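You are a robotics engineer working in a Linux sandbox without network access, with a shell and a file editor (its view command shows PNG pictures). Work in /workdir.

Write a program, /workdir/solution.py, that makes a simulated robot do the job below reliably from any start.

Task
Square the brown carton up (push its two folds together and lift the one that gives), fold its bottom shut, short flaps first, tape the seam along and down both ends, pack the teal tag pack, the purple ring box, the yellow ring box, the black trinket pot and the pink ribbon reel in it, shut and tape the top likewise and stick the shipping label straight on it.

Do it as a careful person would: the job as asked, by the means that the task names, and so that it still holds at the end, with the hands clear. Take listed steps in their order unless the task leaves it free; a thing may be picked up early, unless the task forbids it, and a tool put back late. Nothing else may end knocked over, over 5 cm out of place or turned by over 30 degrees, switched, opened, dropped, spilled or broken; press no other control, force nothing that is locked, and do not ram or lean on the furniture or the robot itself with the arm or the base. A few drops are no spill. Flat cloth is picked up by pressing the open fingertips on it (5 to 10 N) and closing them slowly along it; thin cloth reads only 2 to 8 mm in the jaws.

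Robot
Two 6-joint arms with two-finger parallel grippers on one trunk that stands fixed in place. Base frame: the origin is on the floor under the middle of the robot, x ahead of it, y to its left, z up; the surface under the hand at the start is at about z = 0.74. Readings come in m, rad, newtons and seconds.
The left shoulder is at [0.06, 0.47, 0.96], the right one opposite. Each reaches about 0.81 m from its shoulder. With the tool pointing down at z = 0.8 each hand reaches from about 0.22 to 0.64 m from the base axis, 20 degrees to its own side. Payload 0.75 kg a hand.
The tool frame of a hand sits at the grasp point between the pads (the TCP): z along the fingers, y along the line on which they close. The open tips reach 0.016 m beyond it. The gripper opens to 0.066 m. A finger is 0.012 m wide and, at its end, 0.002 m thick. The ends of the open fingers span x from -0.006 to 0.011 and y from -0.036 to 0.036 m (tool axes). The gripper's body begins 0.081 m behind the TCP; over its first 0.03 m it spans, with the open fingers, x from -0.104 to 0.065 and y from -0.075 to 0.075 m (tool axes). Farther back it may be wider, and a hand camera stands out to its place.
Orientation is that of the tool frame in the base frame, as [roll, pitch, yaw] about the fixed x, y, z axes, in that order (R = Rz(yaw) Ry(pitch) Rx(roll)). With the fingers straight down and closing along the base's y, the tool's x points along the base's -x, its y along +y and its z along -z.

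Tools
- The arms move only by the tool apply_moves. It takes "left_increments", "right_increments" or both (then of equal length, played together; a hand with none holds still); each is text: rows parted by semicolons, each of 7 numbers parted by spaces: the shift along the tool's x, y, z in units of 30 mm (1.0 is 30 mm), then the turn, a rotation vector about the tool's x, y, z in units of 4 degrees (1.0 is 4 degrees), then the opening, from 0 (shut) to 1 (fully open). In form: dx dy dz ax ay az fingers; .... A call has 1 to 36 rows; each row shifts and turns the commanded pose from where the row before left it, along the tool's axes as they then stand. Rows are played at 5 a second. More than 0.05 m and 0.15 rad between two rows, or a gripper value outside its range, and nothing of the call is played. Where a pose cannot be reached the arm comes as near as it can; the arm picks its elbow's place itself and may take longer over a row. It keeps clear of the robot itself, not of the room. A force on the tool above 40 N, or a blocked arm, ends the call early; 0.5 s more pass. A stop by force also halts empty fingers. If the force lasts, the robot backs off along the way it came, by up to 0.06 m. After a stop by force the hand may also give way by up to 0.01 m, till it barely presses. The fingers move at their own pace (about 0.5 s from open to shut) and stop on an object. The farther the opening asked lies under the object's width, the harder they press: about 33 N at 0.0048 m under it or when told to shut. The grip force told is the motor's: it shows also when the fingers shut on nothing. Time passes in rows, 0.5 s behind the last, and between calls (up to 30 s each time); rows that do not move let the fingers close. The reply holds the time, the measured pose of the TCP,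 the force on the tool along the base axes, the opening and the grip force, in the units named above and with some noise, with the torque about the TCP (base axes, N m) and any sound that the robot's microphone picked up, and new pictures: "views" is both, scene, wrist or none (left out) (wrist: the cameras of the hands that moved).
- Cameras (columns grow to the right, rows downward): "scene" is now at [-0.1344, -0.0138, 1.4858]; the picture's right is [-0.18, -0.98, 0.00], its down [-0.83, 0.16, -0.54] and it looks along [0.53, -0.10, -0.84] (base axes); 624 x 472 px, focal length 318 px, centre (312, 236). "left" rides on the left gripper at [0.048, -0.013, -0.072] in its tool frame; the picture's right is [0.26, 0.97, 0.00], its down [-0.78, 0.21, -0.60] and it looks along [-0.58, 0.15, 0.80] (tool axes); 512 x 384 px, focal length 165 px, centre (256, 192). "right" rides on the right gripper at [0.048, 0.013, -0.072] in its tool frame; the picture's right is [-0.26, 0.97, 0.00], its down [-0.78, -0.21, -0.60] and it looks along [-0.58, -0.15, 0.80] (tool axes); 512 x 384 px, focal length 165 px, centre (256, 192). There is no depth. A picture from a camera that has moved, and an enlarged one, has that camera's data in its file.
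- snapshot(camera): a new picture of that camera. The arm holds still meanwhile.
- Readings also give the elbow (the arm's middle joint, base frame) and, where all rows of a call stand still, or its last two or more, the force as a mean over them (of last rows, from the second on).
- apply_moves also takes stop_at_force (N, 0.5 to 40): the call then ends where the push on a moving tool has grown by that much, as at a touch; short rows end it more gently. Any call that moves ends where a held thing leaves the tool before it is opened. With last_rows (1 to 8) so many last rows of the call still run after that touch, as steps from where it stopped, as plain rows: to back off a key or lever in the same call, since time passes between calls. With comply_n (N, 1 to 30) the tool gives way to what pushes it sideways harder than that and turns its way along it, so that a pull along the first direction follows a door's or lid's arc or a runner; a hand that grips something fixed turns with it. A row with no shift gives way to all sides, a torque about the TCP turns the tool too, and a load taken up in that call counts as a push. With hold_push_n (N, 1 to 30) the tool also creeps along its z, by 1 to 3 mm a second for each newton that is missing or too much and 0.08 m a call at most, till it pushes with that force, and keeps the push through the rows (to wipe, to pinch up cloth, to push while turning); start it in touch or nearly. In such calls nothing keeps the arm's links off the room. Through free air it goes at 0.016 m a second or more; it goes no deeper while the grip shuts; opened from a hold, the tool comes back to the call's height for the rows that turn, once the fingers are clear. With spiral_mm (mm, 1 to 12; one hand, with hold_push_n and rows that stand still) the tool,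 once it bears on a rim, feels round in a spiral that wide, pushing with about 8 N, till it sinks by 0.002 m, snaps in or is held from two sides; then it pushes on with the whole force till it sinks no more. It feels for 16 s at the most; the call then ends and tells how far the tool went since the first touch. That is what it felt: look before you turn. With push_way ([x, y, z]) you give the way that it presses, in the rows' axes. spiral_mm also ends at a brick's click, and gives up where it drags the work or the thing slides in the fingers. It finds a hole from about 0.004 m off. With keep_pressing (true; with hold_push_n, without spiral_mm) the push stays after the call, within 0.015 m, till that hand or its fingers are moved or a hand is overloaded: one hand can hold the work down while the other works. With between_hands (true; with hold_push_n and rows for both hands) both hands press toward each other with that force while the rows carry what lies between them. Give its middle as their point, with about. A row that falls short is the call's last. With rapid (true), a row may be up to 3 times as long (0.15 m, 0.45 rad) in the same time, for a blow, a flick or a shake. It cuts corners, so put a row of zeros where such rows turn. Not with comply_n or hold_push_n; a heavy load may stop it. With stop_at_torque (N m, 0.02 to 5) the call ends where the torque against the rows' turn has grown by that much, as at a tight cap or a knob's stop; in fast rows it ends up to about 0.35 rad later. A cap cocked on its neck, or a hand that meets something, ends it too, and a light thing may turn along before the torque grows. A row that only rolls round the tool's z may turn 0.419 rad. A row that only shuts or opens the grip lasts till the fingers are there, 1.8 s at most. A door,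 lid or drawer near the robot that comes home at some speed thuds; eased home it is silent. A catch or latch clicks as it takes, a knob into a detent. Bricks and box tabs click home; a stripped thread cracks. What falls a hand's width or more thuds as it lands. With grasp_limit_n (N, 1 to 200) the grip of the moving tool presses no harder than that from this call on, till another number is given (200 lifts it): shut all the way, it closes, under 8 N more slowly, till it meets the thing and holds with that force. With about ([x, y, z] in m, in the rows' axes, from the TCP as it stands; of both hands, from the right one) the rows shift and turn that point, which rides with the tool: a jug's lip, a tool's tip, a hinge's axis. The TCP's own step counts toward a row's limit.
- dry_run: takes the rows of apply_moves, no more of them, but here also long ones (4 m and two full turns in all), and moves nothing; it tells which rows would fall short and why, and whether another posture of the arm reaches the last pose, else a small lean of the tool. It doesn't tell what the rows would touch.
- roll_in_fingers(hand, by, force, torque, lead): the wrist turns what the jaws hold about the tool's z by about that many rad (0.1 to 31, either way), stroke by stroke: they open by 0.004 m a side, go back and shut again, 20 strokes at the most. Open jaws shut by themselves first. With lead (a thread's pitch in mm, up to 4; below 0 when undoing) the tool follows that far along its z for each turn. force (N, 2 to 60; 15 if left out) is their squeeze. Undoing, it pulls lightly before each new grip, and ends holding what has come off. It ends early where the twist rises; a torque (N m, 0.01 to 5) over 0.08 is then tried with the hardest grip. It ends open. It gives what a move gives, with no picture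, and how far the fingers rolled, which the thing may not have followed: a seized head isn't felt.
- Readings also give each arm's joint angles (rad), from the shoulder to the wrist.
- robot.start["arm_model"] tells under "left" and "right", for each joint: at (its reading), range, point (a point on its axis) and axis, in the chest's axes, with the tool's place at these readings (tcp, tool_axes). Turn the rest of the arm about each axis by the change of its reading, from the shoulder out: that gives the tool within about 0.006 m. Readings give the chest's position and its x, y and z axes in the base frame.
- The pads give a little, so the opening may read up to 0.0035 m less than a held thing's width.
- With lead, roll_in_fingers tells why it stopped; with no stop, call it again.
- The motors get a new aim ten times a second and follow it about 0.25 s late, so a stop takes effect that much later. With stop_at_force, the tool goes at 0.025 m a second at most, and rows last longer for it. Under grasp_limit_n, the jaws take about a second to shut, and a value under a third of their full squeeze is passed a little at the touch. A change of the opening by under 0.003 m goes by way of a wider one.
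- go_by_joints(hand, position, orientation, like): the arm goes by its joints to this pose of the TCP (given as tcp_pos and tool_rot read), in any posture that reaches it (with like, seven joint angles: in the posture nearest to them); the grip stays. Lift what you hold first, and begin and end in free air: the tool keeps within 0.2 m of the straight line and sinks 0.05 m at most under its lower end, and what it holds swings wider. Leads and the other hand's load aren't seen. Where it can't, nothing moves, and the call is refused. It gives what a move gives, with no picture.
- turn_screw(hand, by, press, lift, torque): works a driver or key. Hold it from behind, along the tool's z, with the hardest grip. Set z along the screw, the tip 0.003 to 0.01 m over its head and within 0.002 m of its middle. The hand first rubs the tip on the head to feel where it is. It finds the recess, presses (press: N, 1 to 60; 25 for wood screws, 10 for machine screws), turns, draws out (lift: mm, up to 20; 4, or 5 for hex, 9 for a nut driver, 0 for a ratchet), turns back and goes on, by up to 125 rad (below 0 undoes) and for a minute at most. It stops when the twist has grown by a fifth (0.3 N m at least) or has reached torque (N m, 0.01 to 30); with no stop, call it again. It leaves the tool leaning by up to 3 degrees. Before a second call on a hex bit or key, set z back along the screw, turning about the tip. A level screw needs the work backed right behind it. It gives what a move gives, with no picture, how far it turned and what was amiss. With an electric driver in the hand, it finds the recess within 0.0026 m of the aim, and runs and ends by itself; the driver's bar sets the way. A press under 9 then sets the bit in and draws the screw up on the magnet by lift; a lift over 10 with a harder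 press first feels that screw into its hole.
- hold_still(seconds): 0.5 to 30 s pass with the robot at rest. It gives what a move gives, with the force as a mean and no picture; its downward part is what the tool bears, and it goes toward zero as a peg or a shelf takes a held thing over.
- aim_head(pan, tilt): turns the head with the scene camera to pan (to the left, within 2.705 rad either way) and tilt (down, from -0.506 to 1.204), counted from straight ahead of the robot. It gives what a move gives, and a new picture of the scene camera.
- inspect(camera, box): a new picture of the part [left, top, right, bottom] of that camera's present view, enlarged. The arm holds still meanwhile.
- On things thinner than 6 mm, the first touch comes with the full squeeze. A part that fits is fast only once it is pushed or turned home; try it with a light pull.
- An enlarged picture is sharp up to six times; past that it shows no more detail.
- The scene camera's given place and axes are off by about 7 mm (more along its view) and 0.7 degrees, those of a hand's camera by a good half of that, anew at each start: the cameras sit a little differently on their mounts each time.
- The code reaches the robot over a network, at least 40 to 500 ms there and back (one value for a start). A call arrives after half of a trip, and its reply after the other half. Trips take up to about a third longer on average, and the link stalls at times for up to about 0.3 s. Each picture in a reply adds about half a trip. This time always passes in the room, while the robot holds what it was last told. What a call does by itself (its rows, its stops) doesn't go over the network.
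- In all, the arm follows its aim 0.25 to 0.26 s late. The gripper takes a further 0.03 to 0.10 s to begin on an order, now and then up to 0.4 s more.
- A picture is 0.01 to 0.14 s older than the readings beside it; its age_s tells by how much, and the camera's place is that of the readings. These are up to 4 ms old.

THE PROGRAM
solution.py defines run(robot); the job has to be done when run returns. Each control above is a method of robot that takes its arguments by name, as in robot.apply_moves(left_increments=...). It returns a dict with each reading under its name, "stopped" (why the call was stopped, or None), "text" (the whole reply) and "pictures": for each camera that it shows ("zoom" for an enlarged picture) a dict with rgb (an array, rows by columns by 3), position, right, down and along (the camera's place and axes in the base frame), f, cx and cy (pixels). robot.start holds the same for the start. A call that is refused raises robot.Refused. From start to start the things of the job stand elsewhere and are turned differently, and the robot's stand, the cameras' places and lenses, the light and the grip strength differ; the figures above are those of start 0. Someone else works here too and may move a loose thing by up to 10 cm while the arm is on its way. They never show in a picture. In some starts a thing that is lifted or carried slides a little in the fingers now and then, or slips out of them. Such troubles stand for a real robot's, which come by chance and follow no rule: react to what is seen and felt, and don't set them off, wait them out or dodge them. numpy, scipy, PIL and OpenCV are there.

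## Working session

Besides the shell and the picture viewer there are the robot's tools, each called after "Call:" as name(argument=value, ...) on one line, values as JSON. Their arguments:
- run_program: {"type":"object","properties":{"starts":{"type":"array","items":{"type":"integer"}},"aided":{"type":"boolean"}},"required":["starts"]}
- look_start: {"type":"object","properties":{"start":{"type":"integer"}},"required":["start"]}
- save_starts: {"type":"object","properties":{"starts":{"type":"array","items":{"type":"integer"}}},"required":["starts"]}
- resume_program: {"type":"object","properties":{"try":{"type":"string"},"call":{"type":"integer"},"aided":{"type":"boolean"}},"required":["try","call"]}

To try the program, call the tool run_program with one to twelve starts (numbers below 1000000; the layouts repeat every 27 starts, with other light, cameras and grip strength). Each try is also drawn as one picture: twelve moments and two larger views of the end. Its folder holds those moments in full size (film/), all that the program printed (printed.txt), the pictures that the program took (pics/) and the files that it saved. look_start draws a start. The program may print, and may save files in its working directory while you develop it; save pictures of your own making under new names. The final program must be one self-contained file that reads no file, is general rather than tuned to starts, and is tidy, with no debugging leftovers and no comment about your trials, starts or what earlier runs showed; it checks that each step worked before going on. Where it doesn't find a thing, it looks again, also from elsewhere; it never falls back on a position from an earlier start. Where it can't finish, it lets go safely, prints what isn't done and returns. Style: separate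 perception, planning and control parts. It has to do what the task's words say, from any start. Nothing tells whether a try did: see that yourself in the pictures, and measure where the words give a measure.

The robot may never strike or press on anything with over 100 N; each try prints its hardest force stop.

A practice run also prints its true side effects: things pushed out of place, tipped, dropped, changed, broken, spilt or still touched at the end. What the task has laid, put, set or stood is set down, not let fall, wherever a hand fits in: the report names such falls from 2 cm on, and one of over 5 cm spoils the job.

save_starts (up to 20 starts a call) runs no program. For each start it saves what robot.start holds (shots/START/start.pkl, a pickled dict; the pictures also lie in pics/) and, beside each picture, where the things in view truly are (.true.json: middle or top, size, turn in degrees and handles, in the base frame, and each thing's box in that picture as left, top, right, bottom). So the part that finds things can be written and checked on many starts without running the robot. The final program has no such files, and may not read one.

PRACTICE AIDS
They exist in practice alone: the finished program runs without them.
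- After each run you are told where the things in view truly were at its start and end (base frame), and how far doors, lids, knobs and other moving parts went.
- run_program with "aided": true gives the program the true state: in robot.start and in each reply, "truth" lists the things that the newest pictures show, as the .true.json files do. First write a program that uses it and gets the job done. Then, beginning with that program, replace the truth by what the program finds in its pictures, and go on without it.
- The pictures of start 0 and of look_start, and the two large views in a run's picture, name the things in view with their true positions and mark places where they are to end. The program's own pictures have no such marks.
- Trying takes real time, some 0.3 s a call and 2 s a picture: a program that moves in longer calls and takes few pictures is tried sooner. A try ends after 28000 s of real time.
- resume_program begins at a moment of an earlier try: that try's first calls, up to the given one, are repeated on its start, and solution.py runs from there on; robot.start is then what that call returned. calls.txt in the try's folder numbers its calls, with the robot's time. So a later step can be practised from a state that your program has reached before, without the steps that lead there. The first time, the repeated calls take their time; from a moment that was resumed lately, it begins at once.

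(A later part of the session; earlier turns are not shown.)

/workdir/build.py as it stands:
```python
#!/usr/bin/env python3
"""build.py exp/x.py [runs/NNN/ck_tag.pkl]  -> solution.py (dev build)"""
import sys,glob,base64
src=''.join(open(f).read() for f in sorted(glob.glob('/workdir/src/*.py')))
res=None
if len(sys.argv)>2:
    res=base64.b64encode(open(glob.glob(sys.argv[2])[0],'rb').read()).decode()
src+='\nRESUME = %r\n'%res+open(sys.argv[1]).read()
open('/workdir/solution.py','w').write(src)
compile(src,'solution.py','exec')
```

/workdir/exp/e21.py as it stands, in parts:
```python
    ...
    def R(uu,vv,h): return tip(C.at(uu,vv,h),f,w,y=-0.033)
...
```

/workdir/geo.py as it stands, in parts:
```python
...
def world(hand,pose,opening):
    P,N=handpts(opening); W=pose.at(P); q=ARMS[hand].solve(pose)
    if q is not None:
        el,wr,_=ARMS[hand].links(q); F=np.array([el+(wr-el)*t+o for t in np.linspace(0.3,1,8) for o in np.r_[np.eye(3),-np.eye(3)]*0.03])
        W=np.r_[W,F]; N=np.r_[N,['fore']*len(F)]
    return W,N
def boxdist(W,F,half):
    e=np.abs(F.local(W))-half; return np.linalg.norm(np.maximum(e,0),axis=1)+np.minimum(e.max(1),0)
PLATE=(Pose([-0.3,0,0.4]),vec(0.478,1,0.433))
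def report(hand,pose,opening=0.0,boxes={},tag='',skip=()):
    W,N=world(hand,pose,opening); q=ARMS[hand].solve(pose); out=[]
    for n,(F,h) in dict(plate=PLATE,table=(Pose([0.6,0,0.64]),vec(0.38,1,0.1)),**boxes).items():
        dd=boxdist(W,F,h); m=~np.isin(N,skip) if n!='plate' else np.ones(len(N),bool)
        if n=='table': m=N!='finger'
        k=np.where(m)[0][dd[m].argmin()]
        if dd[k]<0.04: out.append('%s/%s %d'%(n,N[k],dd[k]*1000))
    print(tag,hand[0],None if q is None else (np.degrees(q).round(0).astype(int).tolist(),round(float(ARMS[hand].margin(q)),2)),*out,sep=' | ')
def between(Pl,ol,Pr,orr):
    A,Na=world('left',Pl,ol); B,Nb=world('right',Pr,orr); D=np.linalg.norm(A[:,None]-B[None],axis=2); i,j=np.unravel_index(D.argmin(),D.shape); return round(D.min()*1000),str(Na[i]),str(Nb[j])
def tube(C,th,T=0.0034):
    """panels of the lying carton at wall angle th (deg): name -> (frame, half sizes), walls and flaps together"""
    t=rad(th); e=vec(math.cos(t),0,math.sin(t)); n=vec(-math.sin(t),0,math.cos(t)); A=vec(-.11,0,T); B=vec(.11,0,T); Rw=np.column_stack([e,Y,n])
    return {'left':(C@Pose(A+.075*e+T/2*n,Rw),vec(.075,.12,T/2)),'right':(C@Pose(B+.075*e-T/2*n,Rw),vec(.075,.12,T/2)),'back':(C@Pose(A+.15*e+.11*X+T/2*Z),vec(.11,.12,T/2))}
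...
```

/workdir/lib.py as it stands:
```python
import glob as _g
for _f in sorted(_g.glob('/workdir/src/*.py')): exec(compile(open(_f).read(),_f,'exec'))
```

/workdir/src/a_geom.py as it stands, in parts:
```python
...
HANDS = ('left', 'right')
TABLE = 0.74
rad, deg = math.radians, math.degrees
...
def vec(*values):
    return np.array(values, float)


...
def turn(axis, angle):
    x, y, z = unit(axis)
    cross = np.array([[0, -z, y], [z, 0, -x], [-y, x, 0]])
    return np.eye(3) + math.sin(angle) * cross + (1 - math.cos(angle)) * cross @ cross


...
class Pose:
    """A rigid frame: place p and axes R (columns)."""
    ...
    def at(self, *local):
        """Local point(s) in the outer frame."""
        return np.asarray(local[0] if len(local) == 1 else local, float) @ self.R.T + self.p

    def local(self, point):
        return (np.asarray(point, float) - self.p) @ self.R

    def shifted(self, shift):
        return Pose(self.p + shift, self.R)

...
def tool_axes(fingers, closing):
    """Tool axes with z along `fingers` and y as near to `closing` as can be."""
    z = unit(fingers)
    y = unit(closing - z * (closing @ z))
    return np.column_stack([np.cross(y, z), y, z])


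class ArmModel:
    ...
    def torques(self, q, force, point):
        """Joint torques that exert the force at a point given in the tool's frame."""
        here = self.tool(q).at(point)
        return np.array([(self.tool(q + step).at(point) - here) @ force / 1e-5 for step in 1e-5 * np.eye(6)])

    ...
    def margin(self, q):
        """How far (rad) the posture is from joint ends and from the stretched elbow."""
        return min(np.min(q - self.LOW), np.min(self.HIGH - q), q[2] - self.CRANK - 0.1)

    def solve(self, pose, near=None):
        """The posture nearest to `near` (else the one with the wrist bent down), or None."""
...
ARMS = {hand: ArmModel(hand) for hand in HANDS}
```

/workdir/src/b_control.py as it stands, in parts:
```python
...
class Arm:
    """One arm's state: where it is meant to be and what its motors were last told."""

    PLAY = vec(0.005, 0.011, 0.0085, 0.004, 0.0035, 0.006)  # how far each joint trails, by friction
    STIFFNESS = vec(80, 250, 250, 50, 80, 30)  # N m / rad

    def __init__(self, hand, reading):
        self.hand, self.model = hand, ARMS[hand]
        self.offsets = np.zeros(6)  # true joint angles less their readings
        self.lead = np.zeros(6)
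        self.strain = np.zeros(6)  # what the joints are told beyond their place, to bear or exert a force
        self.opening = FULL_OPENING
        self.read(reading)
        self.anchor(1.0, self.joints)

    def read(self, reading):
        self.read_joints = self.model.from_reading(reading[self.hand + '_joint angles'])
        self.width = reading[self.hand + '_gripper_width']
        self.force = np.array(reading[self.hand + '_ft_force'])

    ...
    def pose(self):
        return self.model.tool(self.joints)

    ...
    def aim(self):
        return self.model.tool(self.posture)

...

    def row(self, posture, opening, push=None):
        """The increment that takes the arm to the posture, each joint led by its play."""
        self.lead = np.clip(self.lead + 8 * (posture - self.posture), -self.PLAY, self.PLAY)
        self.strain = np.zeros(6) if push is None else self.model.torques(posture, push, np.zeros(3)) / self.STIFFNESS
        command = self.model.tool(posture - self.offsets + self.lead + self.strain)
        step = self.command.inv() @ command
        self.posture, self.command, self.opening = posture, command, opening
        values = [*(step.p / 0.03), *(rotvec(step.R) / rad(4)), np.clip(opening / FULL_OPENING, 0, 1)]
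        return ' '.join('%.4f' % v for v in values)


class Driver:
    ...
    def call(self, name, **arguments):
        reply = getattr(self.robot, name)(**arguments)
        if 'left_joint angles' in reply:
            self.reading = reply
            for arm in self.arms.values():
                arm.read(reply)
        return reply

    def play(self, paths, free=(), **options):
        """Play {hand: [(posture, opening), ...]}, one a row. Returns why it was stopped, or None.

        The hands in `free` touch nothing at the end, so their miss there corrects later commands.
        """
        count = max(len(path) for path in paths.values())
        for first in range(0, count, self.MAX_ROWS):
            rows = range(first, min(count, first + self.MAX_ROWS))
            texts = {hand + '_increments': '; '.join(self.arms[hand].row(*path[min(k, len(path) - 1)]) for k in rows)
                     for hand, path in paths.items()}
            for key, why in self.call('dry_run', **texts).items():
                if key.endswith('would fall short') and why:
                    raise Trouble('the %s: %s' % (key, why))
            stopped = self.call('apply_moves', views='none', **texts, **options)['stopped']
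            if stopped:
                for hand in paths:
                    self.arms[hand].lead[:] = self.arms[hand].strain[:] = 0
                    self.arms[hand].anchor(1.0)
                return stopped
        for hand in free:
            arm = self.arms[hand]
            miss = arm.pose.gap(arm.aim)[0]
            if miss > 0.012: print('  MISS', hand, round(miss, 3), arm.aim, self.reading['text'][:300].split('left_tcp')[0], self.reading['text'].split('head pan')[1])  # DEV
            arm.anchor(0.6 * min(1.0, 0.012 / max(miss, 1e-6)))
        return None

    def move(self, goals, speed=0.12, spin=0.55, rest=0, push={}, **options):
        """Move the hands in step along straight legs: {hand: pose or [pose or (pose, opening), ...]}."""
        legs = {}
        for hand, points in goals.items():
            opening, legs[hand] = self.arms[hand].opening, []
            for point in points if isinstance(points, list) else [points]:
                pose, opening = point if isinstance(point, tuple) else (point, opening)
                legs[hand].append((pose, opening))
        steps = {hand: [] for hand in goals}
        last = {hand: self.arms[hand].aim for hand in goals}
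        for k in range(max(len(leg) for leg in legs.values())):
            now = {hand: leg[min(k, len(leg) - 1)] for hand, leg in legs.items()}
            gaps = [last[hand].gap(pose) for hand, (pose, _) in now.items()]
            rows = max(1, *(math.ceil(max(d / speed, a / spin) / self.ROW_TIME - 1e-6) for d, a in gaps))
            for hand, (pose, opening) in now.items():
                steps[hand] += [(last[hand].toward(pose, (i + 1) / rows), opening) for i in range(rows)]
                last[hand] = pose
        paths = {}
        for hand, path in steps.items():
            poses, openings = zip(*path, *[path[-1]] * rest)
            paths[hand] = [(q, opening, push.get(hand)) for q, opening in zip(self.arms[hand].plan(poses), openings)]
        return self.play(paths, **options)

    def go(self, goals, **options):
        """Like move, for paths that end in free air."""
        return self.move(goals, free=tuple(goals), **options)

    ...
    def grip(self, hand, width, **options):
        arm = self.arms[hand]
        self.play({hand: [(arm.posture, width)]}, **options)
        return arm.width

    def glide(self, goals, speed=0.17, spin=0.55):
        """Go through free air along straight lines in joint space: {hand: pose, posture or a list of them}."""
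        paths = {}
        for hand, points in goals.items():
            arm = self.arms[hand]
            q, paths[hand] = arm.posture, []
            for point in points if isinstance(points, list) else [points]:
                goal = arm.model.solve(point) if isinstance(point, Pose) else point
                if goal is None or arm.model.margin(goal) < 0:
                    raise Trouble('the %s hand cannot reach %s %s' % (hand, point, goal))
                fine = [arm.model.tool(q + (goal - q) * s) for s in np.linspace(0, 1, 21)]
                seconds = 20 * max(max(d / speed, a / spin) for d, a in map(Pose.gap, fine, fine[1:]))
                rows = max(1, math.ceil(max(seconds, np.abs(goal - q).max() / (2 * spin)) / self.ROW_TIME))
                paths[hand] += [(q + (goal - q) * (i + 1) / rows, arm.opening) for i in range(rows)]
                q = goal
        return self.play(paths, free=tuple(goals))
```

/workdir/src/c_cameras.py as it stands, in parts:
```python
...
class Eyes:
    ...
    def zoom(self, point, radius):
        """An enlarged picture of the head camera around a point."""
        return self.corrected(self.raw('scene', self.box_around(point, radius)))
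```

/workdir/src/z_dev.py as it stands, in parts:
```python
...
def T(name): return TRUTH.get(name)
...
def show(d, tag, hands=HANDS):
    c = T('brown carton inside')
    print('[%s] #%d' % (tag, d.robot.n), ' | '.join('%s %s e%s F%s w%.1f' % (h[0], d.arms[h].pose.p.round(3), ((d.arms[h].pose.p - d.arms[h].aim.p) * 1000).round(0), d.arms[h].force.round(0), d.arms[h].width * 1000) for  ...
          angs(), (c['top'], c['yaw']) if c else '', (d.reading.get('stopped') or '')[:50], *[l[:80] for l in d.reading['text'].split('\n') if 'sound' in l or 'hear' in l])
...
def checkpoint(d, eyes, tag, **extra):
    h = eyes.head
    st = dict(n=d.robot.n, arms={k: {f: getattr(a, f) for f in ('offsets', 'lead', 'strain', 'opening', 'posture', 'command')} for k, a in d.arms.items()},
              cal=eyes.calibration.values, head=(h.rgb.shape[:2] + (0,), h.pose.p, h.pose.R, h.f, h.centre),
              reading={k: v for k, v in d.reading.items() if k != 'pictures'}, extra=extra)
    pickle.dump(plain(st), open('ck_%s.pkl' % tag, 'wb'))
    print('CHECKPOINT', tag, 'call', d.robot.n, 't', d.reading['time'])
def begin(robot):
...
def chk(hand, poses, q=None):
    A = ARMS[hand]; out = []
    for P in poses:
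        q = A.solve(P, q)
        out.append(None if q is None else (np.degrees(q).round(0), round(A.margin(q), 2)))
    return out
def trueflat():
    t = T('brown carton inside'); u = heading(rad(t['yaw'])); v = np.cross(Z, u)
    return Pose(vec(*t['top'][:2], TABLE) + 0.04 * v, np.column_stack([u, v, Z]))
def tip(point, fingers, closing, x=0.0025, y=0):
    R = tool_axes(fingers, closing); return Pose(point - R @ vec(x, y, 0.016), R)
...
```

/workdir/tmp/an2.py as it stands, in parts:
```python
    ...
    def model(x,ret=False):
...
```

```bash
cd /workdir && python3 - <<'EOF'
s=open('src/b_control.py').read()
s=s.replace("""        self.strain = np.zeros(6)  # what the joints are told beyond their place, to bear or exert a force
""","""        self.push = np.zeros(3)  # the force that the tool is to exert
        self.strain = np.zeros(6)  # what the joints are told beyond their place for that force
""")
s=s.replace("""    def row(self, posture, opening, push=None):
        \"\"\"The increment that takes the arm to the posture, each joint led by its play.\"\"\"
        self.lead = np.clip(self.lead + 8 * (posture - self.posture), -self.PLAY, self.PLAY)
        self.strain = np.zeros(6) if push is None else self.model.torques(posture, push, np.zeros(3)) / self.STIFFNESS
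""","""    def row(self, posture, opening, push):
        \"\"\"The increment that takes the arm to the posture, each joint led by its play.\"\"\"
        self.lead = np.clip(self.lead + 8 * (posture - self.posture), -self.PLAY, self.PLAY)
        change = push - self.push
        self.push = self.push + change * min(1.0, self.PUSH_STEP / max(np.linalg.norm(change), 1e-9))
        self.strain = self.model.torques(posture, self.push, np.zeros(3)) / self.STIFFNESS
""")
s=s.replace("""    STIFFNESS = vec(80, 250, 250, 50, 80, 30)  # N m / rad
""","""    STIFFNESS = vec(80, 250, 250, 50, 80, 30)  # N m / rad
    PUSH_STEP = 4.0  # N a row
""")
s=s.replace("""        count = max(len(path) for path in paths.values())
""","""        count = max(max(len(path), math.ceil(np.linalg.norm(path[-1][2] - self.arms[hand].push) / Arm.PUSH_STEP))
                    for hand, path in paths.items())
""")
s=s.replace("self.arms[hand].lead[:] = self.arms[hand].strain[:] = 0","self.arms[hand].lead[:] = self.arms[hand].strain[:] = self.arms[hand].push[:] = 0")
s=s.replace("push.get(hand))","push.get(hand, np.zeros(3)))")
s=s.replace("[(arm.posture, width)]","[(arm.posture, width, arm.push)]")
s=s.replace("(i + 1) / rows, arm.opening) for","(i + 1) / rows, arm.opening, np.zeros(3)) for")
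s=s.replace("[(posture, opening), ...]}, one","[(posture, opening, push), ...]}, one")
s=s.replace("if miss > 0.012: print('  MISS', hand, round(miss, 3), arm.aim, self.reading['text'][:300].split('left_tcp')[0], self.reading['text'].split('head pan')[1])  # DEV","if miss > 0.018: print('  MISS', hand, round(miss, 3), arm.aim.p)  # DEV")
open('src/b_control.py','w').write(s)
s=open('src/z_dev.py').read()
s=s.replace("('offsets', 'lead', 'strain',","('offsets', 'lead', 'push', 'strain',")
open('src/z_dev.py','w').write(s)
EOF
cat >> geo.py <<'EOF'
def tube2(C,th,fl=0,T=0.0034):
    """like tube, with the left bottom flap bent outward by fl deg"""
    b=tube(C,th); F,h=b['left']; H=F@Pose([0,-.045,0],turn(X,-rad(fl)))
    b['left']=(F@Pose([0,.0375,0]),vec(.075,.0825,T/2)); b['flap']=(H@Pose([0,-.0375,0]),vec(.075,.0375,T/2)); return b
def score(hand,P,opening,boxes={},need=0.008):
    q=ARMS[hand].solve(P)
    if q is None: return -9,'reach',None
    W,N=world(hand,P,opening); s={'joint':ARMS[hand].margin(q)/0.15*need,'q4':(abs(q[4])-0.2)/0.15*need,'plate':boxdist(W,*PLATE).min(),'table':W[N!='finger',2].min()-0.74}
    for n,(F,h,*x) in boxes.items(): s[n]=boxdist(W,F,h).min()+(x[0] if x else 0)
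    k=min(s,key=s.get); return s[k],k,q
def axes(tau,psi,roll,base=X):
    """fingers lean tau toward heading psi; roll 0 = closing in the vertical plane (y forward-up)"""
    w=turn(Z,rad(psi))@base; f=w*math.sin(rad(tau))-Z*math.cos(rad(tau)); return f,turn(f,rad(roll))@(w*math.cos(rad(tau))+Z*math.sin(rad(tau)))
EOF
cat > tmp/c.py <<'EOF'
from geo import *
out=[]
for U in (-0.04,-0.02):
 for tau in (30,35,40,45):
  for psi in (-20,-30,-40,-50):
    for roll in range(-180,180,30):
      f,c=axes(tau,psi,roll); R=tool_axes(f,c); worst=(9,)
      cs=np.array([[x,y,.016] for x in (-.006,.008) for y in (-.002,.002)]); low=cs[(cs@R.T)[:,2].argmin()]
      for cy in (-0.143,-0.03):
        C=Pose([0.445,cy,0.74],np.column_stack([-Y,X,Z]))
        P=Pose(C.at(U,-.112,.0034)-R@low,R)
        B={'goods':(C@Pose([-.26,0,.027]),vec(.1,.15,.027))}
        for th in (2,15,30,45,55):
            t=tube2(C,th,20); B['f%d'%th]=t['flap']+(0.012,); B['b%d'%th]=t['back']+(0.004,)
        s=score('left',P,0,B)
        if s[0]<worst[0]: worst=s
        if s[0]<0: break
      out.append((round(worst[0]*1000,1),worst[1],U,tau,psi,roll))
for o in sorted(out,reverse=True)[:14]: print(o)
EOF
python3 - < tmp/c.py
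```

```text
(np.float64(10.2), 'joint', -0.04, 45, -30, -180)
(np.float64(10.0), 'joint', -0.04, 45, -30, -150)
(np.float64(9.6), 'joint', -0.04, 45, -30, -90)
(np.float64(9.6), 'joint', -0.04, 45, -30, -120)
(np.float64(9.3), 'joint', -0.04, 40, -30, -90)
(np.float64(9.3), 'joint', -0.04, 40, -30, -120)
(np.float64(9.1), 'joint', -0.04, 45, -30, -60)
(np.float64(8.9), 'joint', -0.04, 40, -30, 120)
(np.float64(8.8), 'joint', -0.04, 40, -30, -60)
(np.float64(8.7), 'joint', -0.04, 45, -30, -30)
(np.float64(8.6), 'q4', -0.04, 45, -40, -30)
(np.float64(8.6), 'q4', -0.04, 45, -40, -180)
(np.float64(8.5), 'joint', -0.04, 35, -30, -90)
(np.float64(8.5), 'joint', -0.04, 35, -30, -120)
```

```bash
cd /workdir
cat >> src/z_dev.py <<'EOF'
def axes(tau, psi, roll, base=X):
    """fingers lean tau toward heading psi from base; roll 0 = closing in the vertical plane (y forward-up)"""
    w = turn(Z, rad(psi)) @ base; f = w * math.sin(rad(tau)) - Z * math.cos(rad(tau))
    return f, turn(f, rad(roll)) @ (w * math.cos(rad(tau)) + Z * math.sin(rad(tau)))
def lowtip(point, fc, opening=0):
    R = tool_axes(*fc); g = opening / 2
    cs = np.array([[x, y, .016] for x in (-.006, .008) for y in (-g - .002, g + .002)]); z = (cs @ R.T)[:, 2]
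    return Pose(point - R @ cs[z < z.min() + 0.001].mean(0), R)
def A(n): return (T('brown carton ' + n) or {}).get('now')
EOF
cat > exp/e22.py <<'EOF'
def run(robot):
    d,eyes,st=begin(robot)
    C=trueflat(); G=Pose([0.445,-0.06,TABLE],np.column_stack([-Y,X,Z]))
    d.left.opening=d.right.opening=0
    def both(F,h): return {'left':lowtip(F.at(-0.06,0,h),axes(25,-70,0)),'right':lowtip(F.at(0.11,0,h+0.004),axes(15,60,0))}
    up=both(C,0.2); lo=both(C,0.05)
    d.glide({h:[up[h],lo[h]] for h in HANDS}); d.go(both(C,0.02),speed=0.08)
    P={h:-9*Z for h in HANDS}
    d.move(both(C,0.008),speed=0.05); d.move(both(C,0.008),push=P); show(d,'press')
    d.move(both(G,0.008),push=P,speed=0.05,rest=1); show(d,'dragged')
    d.go(both(G,0.06)); show(d,'up')
    C=trueflat(); u,v=C.R[:,0],C.R[:,1]
    checkpoint(d,eyes,'drag',C=C)
    U=0.015; f,c=axes(45,12,0,v)
    def L(uu,vv,h): return lowtip(C.at(uu,vv,h),axes(30,-80,90,v),0.04)
    def R(uu,vv,h): return tip(C.at(uu,vv,h),f,c,y=-0.033)
    def where(): return C.local(d.right.pose.at(0.0025,-0.033,0.016))
    d.left.opening=0.04; d.right.opening=0.066
    print(chk('left',[L(0,0.03,0.01)]),chk('right',[R(U,-0.13,0.01)]))
    d.glide({'left':[L(-0.03,0.03,0.12),L(-0.01,0.03,0.05)],'right':[R(0.1,-0.135,0.12),R(U,-0.135,0.06)]})
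    d.go({'right':R(U,-0.135,0.02),'left':L(-0.01,0.03,0.025)},speed=0.08)
    h=0.006
    d.go({'right':R(U,-0.135,h)},speed=0.04); print(where())
    d.move({'left':L(-0.01,0.03,0.009)},speed=0.05); d.move({'left':L(-0.01,0.03,0.009)},push={'left':-14*Z}); show(d,'pin',['left'])
    d.move({'right':R(U,-0.116,h)},speed=0.04); show(d,'in',['right']); print(where())
    def arc(th,r=0.07): return R(U,-0.045-r*math.cos(rad(th)),h+r*math.sin(rad(th)))
    def step(tag,P,**k):
        d.move({'right':P},speed=0.05,**k); print(tag,A('left bottom flap'),where(),d.right.force,(T('brown carton') or {}).get('centre'))
    step('up',[arc(10),arc(20),arc(30),arc(40)])
    step('down',[arc(25),arc(8)])
    step('deep',arc(8,0.06))
    step('up',[arc(25,0.06),arc(45,0.06),arc(60,0.06)])
    step('down',[arc(45,0.06),arc(25,0.065),arc(10,0.1)])
    d.go({'right':R(0.1,-0.14,0.1),'left':L(-0.03,0.03,0.1)}); show(d,'free')
    checkpoint(d,eyes,'bent',C=trueflat())
EOF
cat > tmp/c.py <<'EOF'
from geo import *
C=Pose([0.445,-0.06,TABLE],np.column_stack([-Y,X,Z])); v=X
a=lowtip(C.at(-0.06,0,.008),axes(25,-70,0)); b=lowtip(C.at(0.11,0,0.012),axes(15,60,0)); report('left',a); report('right',b); print(between(a,0,b,0))
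for roll in (90,-90,0,180):
  Lp=lowtip(C.at(-0.01,0.03,0.01),axes(30,-80,roll,v),0.04); report('left',Lp,0.04,tag=str(roll))
  for r2 in (0,180):
    f,c=axes(45,12,r2,v); Rp=tip(C.at(.015,-.08,.055),f,c,y=-0.033*(1 if r2==0 else -1)); print(r2,between(Lp,0.04,Rp,0.066))
    if roll==90: report('right',tip(C.at(.015,-.135,.005),f,c,y=-0.033*(1 if r2==0 else -1)),0.066)
EOF
python3 - < tmp/c.py
```

```text
 | l | ([-48, 51, 72, -16, 36, 124], 0.26)
 | r | ([35, 36, 98, 12, 33, 56], 0.52)
(76, 'rail', 'rail')
90 | l | ([-47, 63, 46, -22, 47, -135], 0.03)
0 (15, 'rail', 'finger')
 | r | ([71, 35, 112, -82, 38, -140], 0.45) | plate/rail 17 | table/rail 38
180 (12, 'rail', 'finger')
 | r | ([72, 35, 111, -81, 38, 39], 0.52) | plate/rail 16 | table/rail 38
-90 | l | ([-47, 64, 46, -22, 47, 45], 0.03)
0 (13, 'rail', 'finger')
180 (10, 'rail', 'finger')
0 | l | ([-47, 66, 39, -20, 51, 132], -0.02)
0 (8, 'd405', 'finger')
180 (5, 'd405', 'finger')
180 | l | ([-47, 67, 38, -20, 51, -48], -0.02)
0 (8, 'cube', 'finger')
180 (7, 'cube', 'finger')
```

```bash
cd /workdir && sed -i 's/axes(30,-80,90,v)/axes(42,-72,-90,v)/; s/,0\.03,/,0.015,/g; s/axes(25,-70,0)/axes(28,-60,-90)/' exp/e22.py && sed -i 's/axes(30,-80,roll,v)/axes(42,-72,roll,v)/; s/-0.01,0.03,0.01/-0.01,0.015,0.01/; s/axes(25,-70,0)/axes(28,-60,-90)/; s/(90,-90,0,180)/(-90,)/' tmp/c.py && python3 - < tmp/c.py && ./build.py exp/e22.py runs/020_start7/ck_cal.pkl
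```

```text
 | l | ([-49, 49, 75, -11, 29, 19], 0.28)
 | r | ([35, 36, 98, 12, 33, 56], 0.52)
(59, 'd405', 'rail')
-90 | l | ([-47, 55, 69, -46, 23, 62], 0.18) | table/cube 39
0 (21, 'finger', 'finger')
180 (19, 'finger', 'finger')
```

Call:
resume_program(try="020_start7", call=29, aided=true)

```text
start 7: the program ran to its end; ended at 83 s after 38 calls; force stops 0; side effects: none; picture: runs/032_start7/film.png
truly, at the start (base frame, m): brown carton middle [0.419, -0.052, 0.742], turned -85.0 degrees; teal tag pack middle [0.54, 0.212, 0.76], turned -90.0 degrees; brown carton inside top [0.379, -0.055, 0.818], turned -85.0 degrees; purple ring box middle [0.369, 0.262, 0.768], turned -90.0 degrees; yellow ring box middle [0.369, 0.162, 0.768], turned -90.0 degrees; black trinket pot middle [0.456, 0.262, 0.771], turned -90.0 degrees; pink ribbon reel middle [0.456, 0.162, 0.761], turned -90.0 degrees; shipping label middle [0.66, 0.194, 0.815], turned -89.0 degrees; brown carton left bottom flap middle [0.336, -0.023, 0.748], turned to 0.0 degrees (shut 90.0, open 0.0); brown carton front bottom flap middle [0.335, -0.058, 0.742], turned to 0.0 degrees (shut 90.0, open 0.0); black work board middle [0.454, 0.212, 0.744], turned -90.0 degrees; brown carton left wall middle [0.416, -0.017, 0.748], turned to 2.0 degrees (shut 90.0, open 0.0); brown carton back bottom flap middle [0.347, -0.208, 0.751], turned to 0.0 degrees (shut 90.0, open 0.0); brown carton back wall middle [0.431, -0.201, 0.751], turned to 178.0 degrees (shut 90.0, open 0.0); brown carton left top flap middle [0.496, -0.01, 0.748], turned to 0.0 degrees (shut 90.0, open 0.0); brown carton front top flap middle [0.502, -0.045, 0.742], turned to 0.0 degrees (shut 90.0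, open 0.0)
truly, at the end (base frame, m): brown carton middle [0.43, -0.048, 0.742], turned -89.0 degrees; teal tag pack middle [0.54, 0.212, 0.76], turned -90.0 degrees; brown carton inside top [0.39, -0.049, 0.818], turned -89.0 degrees; purple ring box middle [0.369, 0.262, 0.768], turned -90.0 degrees; yellow ring box middle [0.369, 0.162, 0.768], turned -90.0 degrees; black trinket pot middle [0.456, 0.262, 0.771], turned -90.0 degrees; pink ribbon reel middle [0.456, 0.162, 0.761], turned -90.0 degrees; shipping label middle [0.66, 0.194, 0.815], turned -89.0 degrees; brown carton left wall middle [0.429, -0.013, 0.748], turned to 2.0 degrees (shut 90.0, open 0.0); brown carton left top flap middle [0.509, -0.011, 0.748], turned to 0.0 degrees (shut 90.0, open 0.0); brown carton front top flap middle [0.514, -0.046, 0.742], turned to 0.1 degrees (shut 90.0, open 0.0); brown carton back bottom flap middle [0.35, -0.2, 0.751], turned to 0.0 degrees (shut 90.0, open 0.0); brown carton left bottom flap middle [0.352, -0.015, 0.762], turned to -21.0 degrees (shut 90.0, open 0.0); brown carton right bottom flap middle [0.354, -0.235, 0.744], turned to -0.0 degrees (shut 90.0, open 0.0); brown carton front bottom flap middle [0.346, -0.05, 0.742], turned to 0.0 degrees (shut 90.0, open 0.0); brown carton back wall middle [0.434, -0.198, 0.751], turned to 178.0 degrees (shut 90.0, open 0.0)
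truly, parts that move: brown carton left bottom flap turns from 90 (shut) to 0 (open) degrees: 0 at the start, -46.3 to 0.1 on the way, -21 at the end; brown carton front bottom flap turns from 90 (shut) to 0 (open) degrees: 0 at the start, 0 to 0.1 on the way, 0 at the end; brown carton left wall turns from 90 (shut) to 0 (open) degrees: 2 at the start, 2 to 2 on the way, 2 at the end; brown carton back bottom flap turns from 90 (shut) to 0 (open) degrees: 0 at the start, 0 to 0 on the way, 0 at the end; brown carton back wall turns from 90 (shut) to 0 (open) degrees: 178 at the start, 178 to 178 on the way, 178 at the end; brown carton left top flap turns from 90 (shut) to 0 (open) degrees: 0 at the start, 0 to 0 on the way, 0 at the end; brown carton front top flap turns from 90 (shut) to 0 (open) degrees: 0 at the start, 0 to 0.1 on the way, 0.1 at the end; brown carton right bottom flap turns from 90 (shut) to 0 (open) degrees: -0 at the start, -0 to -0 on the way, -0 at the end
[press] #37 l [0.417 0.006 0.767] e[ 4. -3.  1.] F[-1.  3. 11.] w0.0 | r [ 0.428 -0.164  0.767] e[-0. -0. -1.] F[-1.  0. 13.] w0.3 lw=2 bw=178 ([0.379, -0.055, 0.818], -85.0) 
[dragged] #39 l [ 0.441 -0.004  0.767] e[-4. -5.  1.] F[-8.  8. 16.] w0.0 | r [ 0.442 -0.174  0.767] e[-2. -1. -1.] F[-5. -2. 12.] w0.3 lw=2 bw=178 ([0.399, -0.061, 0.818], -89.0) 
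[up] #41 l [0.449 0.001 0.815] e[ 2.  0. -1.] F[-0.  0. -2.] w0.0 | r [ 0.444 -0.177  0.816] e[-0. -2. -2.] F[-1.  1. -2.] w0.3 lw=2 bw=178 ([0.399, -0.061, 0.818], -89.0) 
CHECKPOINT drag call 41 t 48.0
[(array([-49.,  55.,  68., -43.,  22.,  57.]), np.float64(0.18))] [(array([  71.,   34.,  113.,  -83.,   37., -141.]), np.float64(0.45))]
[ 0.0144 -0.1343  0.0059]
[pin] #53 l [ 0.453 -0.048  0.767] e[ 0. -2.  1.] F[-2.  1. 15.] w40.0 lw=2 bw=178 ([0.399, -0.061, 0.818], -89.0) 
[in] #55 r [ 0.333 -0.076  0.78 ] e[-2.  1. -1.] F[-3. -3.  2.] w66.1 lw=2 bw=178 ([0.399, -0.061, 0.818], -89.0) 
[ 0.0144 -0.1182  0.0052]
up -30.1 [ 0.014  -0.1085  0.0443] [-3.1  0.3 -5.2] [0.439, -0.06, 0.742]
down -12.1 [ 0.0143 -0.1157  0.0169] [1.  1.2 0.7] [0.439, -0.06, 0.742]
deep -12.9 [ 0.015  -0.1069  0.0142] [-1.7 -3.6  1.9] [0.439, -0.06, 0.742]
up -46.2 [ 0.0137 -0.0853  0.0506] [-4.3 -1.8 -4.4] [0.439, -0.06, 0.742]
down -21.0 [ 0.0143 -0.1438  0.0233] [1.  1.8 0.6] [0.439, -0.06, 0.742]
[free] #67 l [ 0.45  -0.023  0.853] e[-1.  1. -2.] F[ 3. -4. -2.] w40.0 | r [ 0.313 -0.161  0.874] e[-0.  1. -0.] F[ 1.  4. -2.] w66.1 lw=2 lbf=-21 bw=178 ([0.39, -0.049, 0.818], -89.0) 
CHECKPOINT bent call 67 t 82.7
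```

```bash
cd /workdir && python3 - <<'EOF'
s=open('src/b_control.py').read()
s=s.replace("""        count = max(max(len(path),""","""        easing = max((math.ceil(np.linalg.norm(self.arms[hand].push) / Arm.PUSH_STEP) for hand in free), default=0)
        paths = {hand: [(self.arms[hand].posture, self.arms[hand].opening, path[0][2])] * easing + path
                 for hand, path in paths.items()}
        count = max(max(len(path),""")
open('src/b_control.py','w').write(s)
EOF
cat > exp/e23.py <<'EOF'
def run(robot):
    d,eyes,st=begin(robot)
    C=trueflat(); u,v=C.R[:,0],C.R[:,1]
    def L(uu,vv,h): return lowtip(C.at(uu,vv,h),axes(40,-30,-90,v))
    def R(uu,h,tau=32,vv=-0.04): return tip(C.at(uu,vv,h),*axes(tau,90,0,v),y=-0.033)
    def where(): return C.local(d.right.pose.at(0.0025,-0.033,0.016))
    d.left.opening=0; d.right.opening=0.066
    print(chk('left',[L(-0.04,-0.11,0.004)]),chk('right',[R(0.27,0.003),R(0.11,0.14,55)]))
    d.glide({'left':[L(-0.04,-0.135,0.12),L(-0.04,-0.135,0.05)],'right':[R(0.27,0.12),R(0.272,0.05)]})
    d.go({'left':L(-0.04,-0.135,0.015),'right':R(0.272,0.015)},speed=0.06)
    d.go({'left':L(-0.04,-0.128,0.007),'right':R(0.272,0.003)},speed=0.04); print(where())
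    d.move({'left':[L(-0.04,-0.11,0.007),L(-0.04,-0.11,0.003)]},speed=0.04); d.move({'left':L(-0.04,-0.11,0.003)},push={'left':-16*Z}); show(d,'pin',['left'])
    d.move({'right':R(0.255,0.003)},speed=0.04); show(d,'in',['right']); print(where())
    checkpoint(d,eyes,'inC',C=C)
    def arc(t,r=0.145): return R(0.11+r*math.cos(rad(t)),0.003+r*math.sin(rad(t)),min(55,32+t/2))
    def step(tag,P,**k):
        d.move({'right':P},speed=0.05,**k); print(tag,A('left wall'),A('left bottom flap'),A('front bottom flap'),where(),d.right.force,[(T('brown carton') or {}).get(k) for k in ('centre','yaw','tilt')])
    for t in (5,10,20,30): step(t,arc(t))
    step('back',[arc(20),arc(10),arc(3)])
    step('deep',arc(3,0.135))
    for t in (20,35,50): step(t,arc(t,0.135))
    eyes.zoom(C.at(0.05,-0.05,0.05),0.22); show(d,'look')
    checkpoint(d,eyes,'up',C=C)
    step('back',[arc(35,0.135),arc(20,0.135),arc(8,0.135)])
EOF
./build.py exp/e23.py runs/032_start7/ck_bent.pkl
```

```text
(no output)
```

Call:
resume_program(try="032_start7", call=67, aided=true)

```text
start 7: the program ran to its end; ended at 121 s after 35 calls; force stops 0; side effects: carton front bottom is still touched; picture: runs/033_start7/film.png
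truly, at the start (base frame, m): brown carton middle [0.419, -0.052, 0.742], turned -85.0 degrees; teal tag pack middle [0.54, 0.212, 0.76], turned -90.0 degrees; brown carton inside top [0.379, -0.055, 0.818], turned -85.0 degrees; purple ring box middle [0.369, 0.262, 0.768], turned -90.0 degrees; yellow ring box middle [0.369, 0.162, 0.768], turned -90.0 degrees; black trinket pot middle [0.456, 0.262, 0.771], turned -90.0 degrees; pink ribbon reel middle [0.456, 0.162, 0.761], turned -90.0 degrees; shipping label middle [0.66, 0.194, 0.815], turned -89.0 degrees; brown carton left bottom flap middle [0.336, -0.023, 0.748], turned to 0.0 degrees (shut 90.0, open 0.0); brown carton front bottom flap middle [0.335, -0.058, 0.742], turned to 0.0 degrees (shut 90.0, open 0.0); black work board middle [0.454, 0.212, 0.744], turned -90.0 degrees; brown carton left wall middle [0.416, -0.017, 0.748], turned to 2.0 degrees (shut 90.0, open 0.0); brown carton back bottom flap middle [0.347, -0.208, 0.751], turned to 0.0 degrees (shut 90.0, open 0.0); brown carton back wall middle [0.431, -0.201, 0.751], turned to 178.0 degrees (shut 90.0, open 0.0); brown carton left top flap middle [0.496, -0.01, 0.748], turned to 0.0 degrees (shut 90.0, open 0.0); brown carton front top flap middle [0.502, -0.045, 0.742], turned to 0.0 degrees (shut 90.0, open 0.0)
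truly, at the end (base frame, m): brown carton middle [0.439, -0.053, 0.742], turned -91.0 degrees; teal tag pack middle [0.54, 0.212, 0.76], turned -90.0 degrees; brown carton inside top [0.399, -0.052, 0.819], turned -91.0 degrees; purple ring box middle [0.369, 0.262, 0.768], turned -90.0 degrees; yellow ring box middle [0.369, 0.162, 0.768], turned -90.0 degrees; black trinket pot middle [0.456, 0.262, 0.771], turned -90.0 degrees; pink ribbon reel middle [0.456, 0.162, 0.761], turned -90.0 degrees; shipping label middle [0.66, 0.194, 0.815], turned -89.0 degrees; brown carton left bottom flap middle [0.36, -0.011, 0.775], turned to -12.6 degrees (shut 90.0, open 0.0); brown carton front bottom flap middle [0.355, -0.052, 0.742], turned to -0.4 degrees (shut 90.0, open 0.0); brown carton right wall middle [0.436, -0.236, 0.763], turned to 16.4 degrees (shut 90.0, open 0.0); brown carton right bottom flap middle [0.356, -0.234, 0.763], turned to -0.0 degrees (shut 90.0, open 0.0); brown carton back wall middle [0.437, -0.197, 0.788], turned to 163.6 degrees (shut 90.0, open 0.0); brown carton back bottom flap middle [0.353, -0.196, 0.788], turned to 0.0 degrees (shut 90.0, open 0.0); brown carton left wall middle [0.439, -0.014, 0.767], turned to 16.4 degrees (shut 90.0, open 0.0); brown carton right top flap middle [0.516, -0.237, 0.763], turned to 0.5 degrees (shut 90.0, open 0.0)
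truly, parts that move: brown carton left bottom flap turns from 90 (shut) to 0 (open) degrees: 0 at the start, -46 to 0 on the way, -12.6 at the end; brown carton front bottom flap turns from 90 (shut) to 0 (open) degrees: 0 at the start, -1.8 to 0.1 on the way, -0.4 at the end; brown carton left wall turns from 90 (shut) to 0 (open) degrees: 2 at the start, 2 to 50.6 on the way, 16.4 at the end; brown carton back bottom flap turns from 90 (shut) to 0 (open) degrees: 0 at the start, 0 to 0 on the way, 0 at the end; brown carton back wall turns from 90 (shut) to 0 (open) degrees: 178 at the start, 129.4 to 178 on the way, 163.6 at the end; brown carton left top flap turns from 90 (shut) to 0 (open) degrees: 0 at the start, -0.4 to 0 on the way, -0.4 at the end; brown carton front top flap turns from 90 (shut) to 0 (open) degrees: 0 at the start, 0 to 0 on the way, 0 at the end; brown carton right bottom flap turns from 90 (shut) to 0 (open) degrees: -0 at the start, -0 to -0 on the way, -0 at the end
[(array([ -71.,   42.,   97.,   73.,   27., -105.]), np.float64(0.41))] [(array([ 11.,  27., 122.,  55.,  39., -37.]), np.float64(0.67)), (array([ 24.,  17., 114.,  74.,  51., -28.]), np.float64(0.84))]
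[ 0.2697 -0.0383  0.0026]
[pin] #79 l [ 0.316 -0.009  0.76 ] e[ 0. -1. -1.] F[-3.  5. 18.] w0.0 lbf=-19 bw=178 lw=2 ([0.397, -0.051, 0.818], -91.0) 
[in] #81 r [ 0.399 -0.291  0.773] e[ 2. -7. -1.] F[-2. -5.  1.] w66.1 lbf=-19 bw=178 lw=2 ([0.398, -0.051, 0.818], -91.0) 
[ 0.2617 -0.0384  0.002 ]
CHECKPOINT inC call 81 t 101.8
5 5.1 -16.3 -0.2 [ 0.2626 -0.0394  0.0103] [ 5.4 -3.  -7.3] [[0.437, -0.053, 0.742], -91.0, 0]
10 9.6 -11.0 -1.8 [ 0.2617 -0.0398  0.023 ] [ 5.5 -2.7 -6.5] [[0.437, -0.054, 0.742], -91.0, 1]
20 20.4 -12.6 -1.0 [ 0.2548 -0.0383  0.0499] [ 4.1 -3.  -2.1] [[0.438, -0.054, 0.742], -91.0, 0]
30 31.0 -12.6 -0.2 [ 0.2405 -0.0411  0.0729] [ 2.6 -1.1 -3.1] [[0.438, -0.054, 0.743], -91.0, 1]
back 9.1 -12.6 -0.2 [ 0.2549 -0.0402  0.0111] [-2.7 -2.   1.3] [[0.438, -0.054, 0.742], -91.0, 0]
deep 9.5 -12.6 -0.2 [ 0.2514 -0.038   0.0088] [-1.8 -4.2  1.8] [[0.438, -0.053, 0.742], -91.0, 0]
20 24.4 -12.6 -0.1 [ 0.2374 -0.0411  0.0476] [ 3.7  1.1 -3.9] [[0.438, -0.053, 0.742], -91.0, 0]
35 35.3 -12.6 -1.1 [ 0.2231 -0.042   0.0766] [ 3.7  0.8 -4. ] [[0.438, -0.053, 0.746], -91.0, 1]
50 50.4 -12.6 -1.1 [ 0.1999 -0.0412  0.1033] [-0.2 -1.1 -5.3] [[0.438, -0.053, 0.746], -91.0, 1]
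[look] #100 l [ 0.314 -0.01   0.759] e[-2. -2. -1.] F[-4.  3. 19.] w0.0 | r [ 0.395 -0.243  0.879] e[-1. -3. -3.] F[-0. -1. -5.] w66.1 fbf=-1 lbf=-13 bw=130 lw=50 ([0.397, -0.052, 0.822], -91.0) 
CHECKPOINT up call 100 t 117.3
back 16.4 -12.6 -0.4 [ 0.2439 -0.0394  0.0219] [-3.3 -0.5  0.7] [[0.439, -0.053, 0.742], -91.0, 0]
```

```bash
cd /workdir
cat > exp/e24.py <<'EOF'
def run(robot):
    d,eyes,st=begin(robot)
    C=trueflat(); u,v=C.R[:,0],C.R[:,1]
    def L(uu,vv,h): return lowtip(C.at(uu,vv,h),axes(40,-30,-90,v))
    def R(uu,h,tau=32,vv=-0.04): return tip(C.at(uu,vv,h),*axes(tau,90,0,v),y=-0.033)
    def arc(t,r=0.145): return R(0.11+r*math.cos(rad(t)),0.003+r*math.sin(rad(t)),min(55,32+t/2))
    d.move({'right':[arc(35,0.135),arc(20,0.135),arc(8,0.14),R(0.28,0.03,35)]},speed=0.06)
    d.go({'left':[L(-0.04,-0.14,0.015),L(-0.04,-0.14,0.06)],'right':R(0.28,0.08,10)})
    C=trueflat(); u,v=C.R[:,0],C.R[:,1]; t0=A('left wall'); print(t0)
    def S(uu,h): return lowtip(C.at(uu,0,h),axes(35,-90,-90,v),0.066)
    def K(t,back=0,below=0.018):
        c=C.at(0.11+0.15*math.cos(rad(t))+0.003+back,0,0.005+0.15*math.sin(rad(t)))
        Rm=tool_axes(*axes(max(0,10-t/6),90,90,v)); return Pose(c-Rm@vec(-0.006-0.34*below,0,0.016-below),Rm)
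    d.left.opening=0.066
    print(chk('left',[S(-0.12,0.003)]),chk('right',[K(16),K(90),K(120)]),K(16).R[:,0])
    d.glide({'left':[S(-0.125,0.12),S(-0.125,0.05)],'right':[K(t0,0.015).shifted(0.05*Z)]})
    d.go({'left':S(-0.122,0.003),'right':K(t0,0.012)},speed=0.05)
    checkpoint(d,eyes,'sq',C=C)
    def step(ts,f=0):
        d.move({'left':S(-0.112,0.002),'right':[K(t) for t in ts]},speed=0.05,push={'left':f*u,'right':-f*u})
        print(ts,A('left wall'),A('right wall'),A('left bottom flap'),d.left.force,d.right.force,((d.right.pose.p-d.right.aim.p)*1000).round(),[(T('brown carton') or {}).get(k) for k in ('centre','yaw','tilt')])
    step([t0],3); step([t0+5],6); step([30],6); step([45],4); step([60],3); step([75,90],2)
    d.call('hold_still',seconds=3); print(A('left wall'))
    step([75,60,45,30],0)
    step([45,60,75,90,105,118],2)
    eyes.zoom(C.at(0.0,-0.05,0.08),0.22)
    checkpoint(d,eyes,'over',C=C)
    step([105,90,75,60,45],0)
EOF
./build.py exp/e24.py runs/033_start7/ck_up.pkl
```

```text
(no output)
```

Call:
resume_program(try="033_start7", call=100, aided=true)

```text
start 7: the program ran to its end; ended at 161 s after 28 calls; force stops 0; side effects: none; picture: runs/034_start7/film.png
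truly, at the start (base frame, m): brown carton middle [0.419, -0.052, 0.742], turned -85.0 degrees; teal tag pack middle [0.54, 0.212, 0.76], turned -90.0 degrees; brown carton inside top [0.379, -0.055, 0.818], turned -85.0 degrees; purple ring box middle [0.369, 0.262, 0.768], turned -90.0 degrees; yellow ring box middle [0.369, 0.162, 0.768], turned -90.0 degrees; black trinket pot middle [0.456, 0.262, 0.771], turned -90.0 degrees; pink ribbon reel middle [0.456, 0.162, 0.761], turned -90.0 degrees; shipping label middle [0.66, 0.194, 0.815], turned -89.0 degrees; brown carton left bottom flap middle [0.336, -0.023, 0.748], turned to 0.0 degrees (shut 90.0, open 0.0); brown carton front bottom flap middle [0.335, -0.058, 0.742], turned to 0.0 degrees (shut 90.0, open 0.0); black work board middle [0.454, 0.212, 0.744], turned -90.0 degrees; brown carton left wall middle [0.416, -0.017, 0.748], turned to 2.0 degrees (shut 90.0, open 0.0); brown carton back bottom flap middle [0.347, -0.208, 0.751], turned to 0.0 degrees (shut 90.0, open 0.0); brown carton back wall middle [0.431, -0.201, 0.751], turned to 178.0 degrees (shut 90.0, open 0.0); brown carton left top flap middle [0.496, -0.01, 0.748], turned to 0.0 degrees (shut 90.0, open 0.0); brown carton front top flap middle [0.502, -0.045, 0.742], turned to 0.0 degrees (shut 90.0, open 0.0)
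truly, at the end (base frame, m): brown carton middle [0.435, -0.065, 0.742], turned -90.0 degrees; teal tag pack middle [0.54, 0.212, 0.76], turned -90.0 degrees; brown carton inside top [0.396, -0.065, 0.819], turned -90.0 degrees; purple ring box middle [0.369, 0.262, 0.768], turned -90.0 degrees; yellow ring box middle [0.369, 0.162, 0.768], turned -90.0 degrees; black trinket pot middle [0.456, 0.262, 0.771], turned -90.0 degrees; pink ribbon reel middle [0.456, 0.162, 0.761], turned -90.0 degrees; shipping label middle [0.66, 0.194, 0.815], turned -89.0 degrees; brown carton left wall middle [0.435, -0.029, 0.758], turned to 9.3 degrees (shut 90.0, open 0.0); brown carton back wall middle [0.436, -0.213, 0.77], turned to 170.7 degrees (shut 90.0, open 0.0); brown carton left top flap middle [0.515, -0.029, 0.758], turned to -0.4 degrees (shut 90.0, open 0.0); brown carton left bottom flap middle [0.356, -0.028, 0.766], turned to -13.0 degrees (shut 90.0, open 0.0); brown carton back top flap middle [0.519, -0.213, 0.77], turned to 0.0 degrees (shut 90.0, open 0.0); brown carton back bottom flap middle [0.352, -0.213, 0.77], turned to 0.0 degrees (shut 90.0, open 0.0); brown carton right bottom flap middle [0.356, -0.25, 0.754], turned to -0.0 degrees (shut 90.0, open 0.0); brown carton front top flap middle [0.519, -0.065, 0.742], turned to 1.0 degrees (shut 90.0, open 0.0)
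truly, parts that move: brown carton left bottom flap turns from 90 (shut) to 0 (open) degrees: 0 at the start, -20.6 to 0 on the way, -13 at the end; brown carton front bottom flap turns from 90 (shut) to 0 (open) degrees: 0 at the start, -1.8 to 0.4 on the way, -0 at the end; brown carton left wall turns from 90 (shut) to 0 (open) degrees: 2 at the start, 2 to 51 on the way, 9.3 at the end; brown carton back bottom flap turns from 90 (shut) to 0 (open) degrees: 0 at the start, 0 to 0 on the way, 0 at the end; brown carton back wall turns from 90 (shut) to 0 (open) degrees: 178 at the start, 129 to 178 on the way, 170.7 at the end; brown carton left top flap turns from 90 (shut) to 0 (open) degrees: 0 at the start, -0.4 to 0 on the way, -0.4 at the end; brown carton front top flap turns from 90 (shut) to 0 (open) degrees: 0 at the start, 0 to 1 on the way, 1 at the end; brown carton back top flap turns from 90 (shut) to 0 (open) degrees: 0 at the start, 0 to 0 on the way, 0 at the end
15.9
[(array([-37.,  46.,  86., -51.,  37.,  93.]), np.float64(0.34))] [(array([ 21.,  28., 108.,  10.,  42., 105.]), np.float64(0.66)), (array([ 40.,  31.,  77.,  -0.,  72., 131.]), np.float64(0.59)), (array([ 46.,  44.,  58.,  -0.,  78., 137.]), np.float64(0.37))] [0.0173 0.9917 0.1276]
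CHECKPOINT sq call 108 t 130.8
[15.9] 8.9 None -13.0 [-3.3  3.6  3. ] [-3.7 -1.6  0.7] [-2.  7.  1.] [[0.438, -0.058, 0.742], -90.0, 0]
[20.9] 9.2 None -13.0 [-3.2  2.6  1. ] [-0.4 -1.3 -3.1] [-4. 13.  1.] [[0.435, -0.065, 0.742], -90.0, 0]
[30] 9.2 None -13.0 [-3.2  2.4  1.8] [ 0.4  0.9 -2.5] [-5. 13.  1.] [[0.435, -0.065, 0.742], -90.0, 0]
[45] 9.2 None -13.0 [-2.6  1.8  2.7] [-0.2  0.6 -2.3] [-4.  9. -0.] [[0.435, -0.065, 0.742], -90.0, 0]
[60] 9.2 None -13.0 [-2.   1.5  2.8] [-4.2 -3.3 -0.4] [-3.  7. -1.] [[0.435, -0.065, 0.742], -90.0, 0]
[75, 90] 9.3 None -13.0 [-4.3  0.8  3.9] [-3.5 -4.  -1. ] [-4.  4. -1.] [[0.435, -0.065, 0.742], -90.0, 0]
9.3
[75, 60, 45, 30] 9.3 None -13.0 [-0.7  0.5  0.9] [0.6 1.1 2.2] [ 1.  1. -0.] [[0.435, -0.065, 0.742], -90.0, 0]
[45, 60, 75, 90, 105, 118] 9.3 None -13.0 [ 0.2 -0.6  0.8] [-5.4 -4.5 -0.6] [-4.  4. -3.] [[0.435, -0.065, 0.742], -90.0, 0]
CHECKPOINT over call 126 t 155.5
[105, 90, 75, 60, 45] 9.3 None -13.0 [-0.5  0.5  1.7] [ 4.1  2.9 -2.3] [ 0.  1. -1.] [[0.435, -0.065, 0.742], -90.0, 0]
```

```bash
cd /workdir && sed -i 's/vec(-0.006-0.34\*below,0,0.016-below)/vec(0.009+0.3*below,0,0.016-below)/' exp/e24.py && sed -i "s/    checkpoint(d,eyes,'sq',C=C)/    checkpoint(d,eyes,'sq',C=C); print(A('left wall'))/" exp/e24.py && ./build.py exp/e24.py runs/033_start7/ck_up.pkl
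```

```text
(no output)
```

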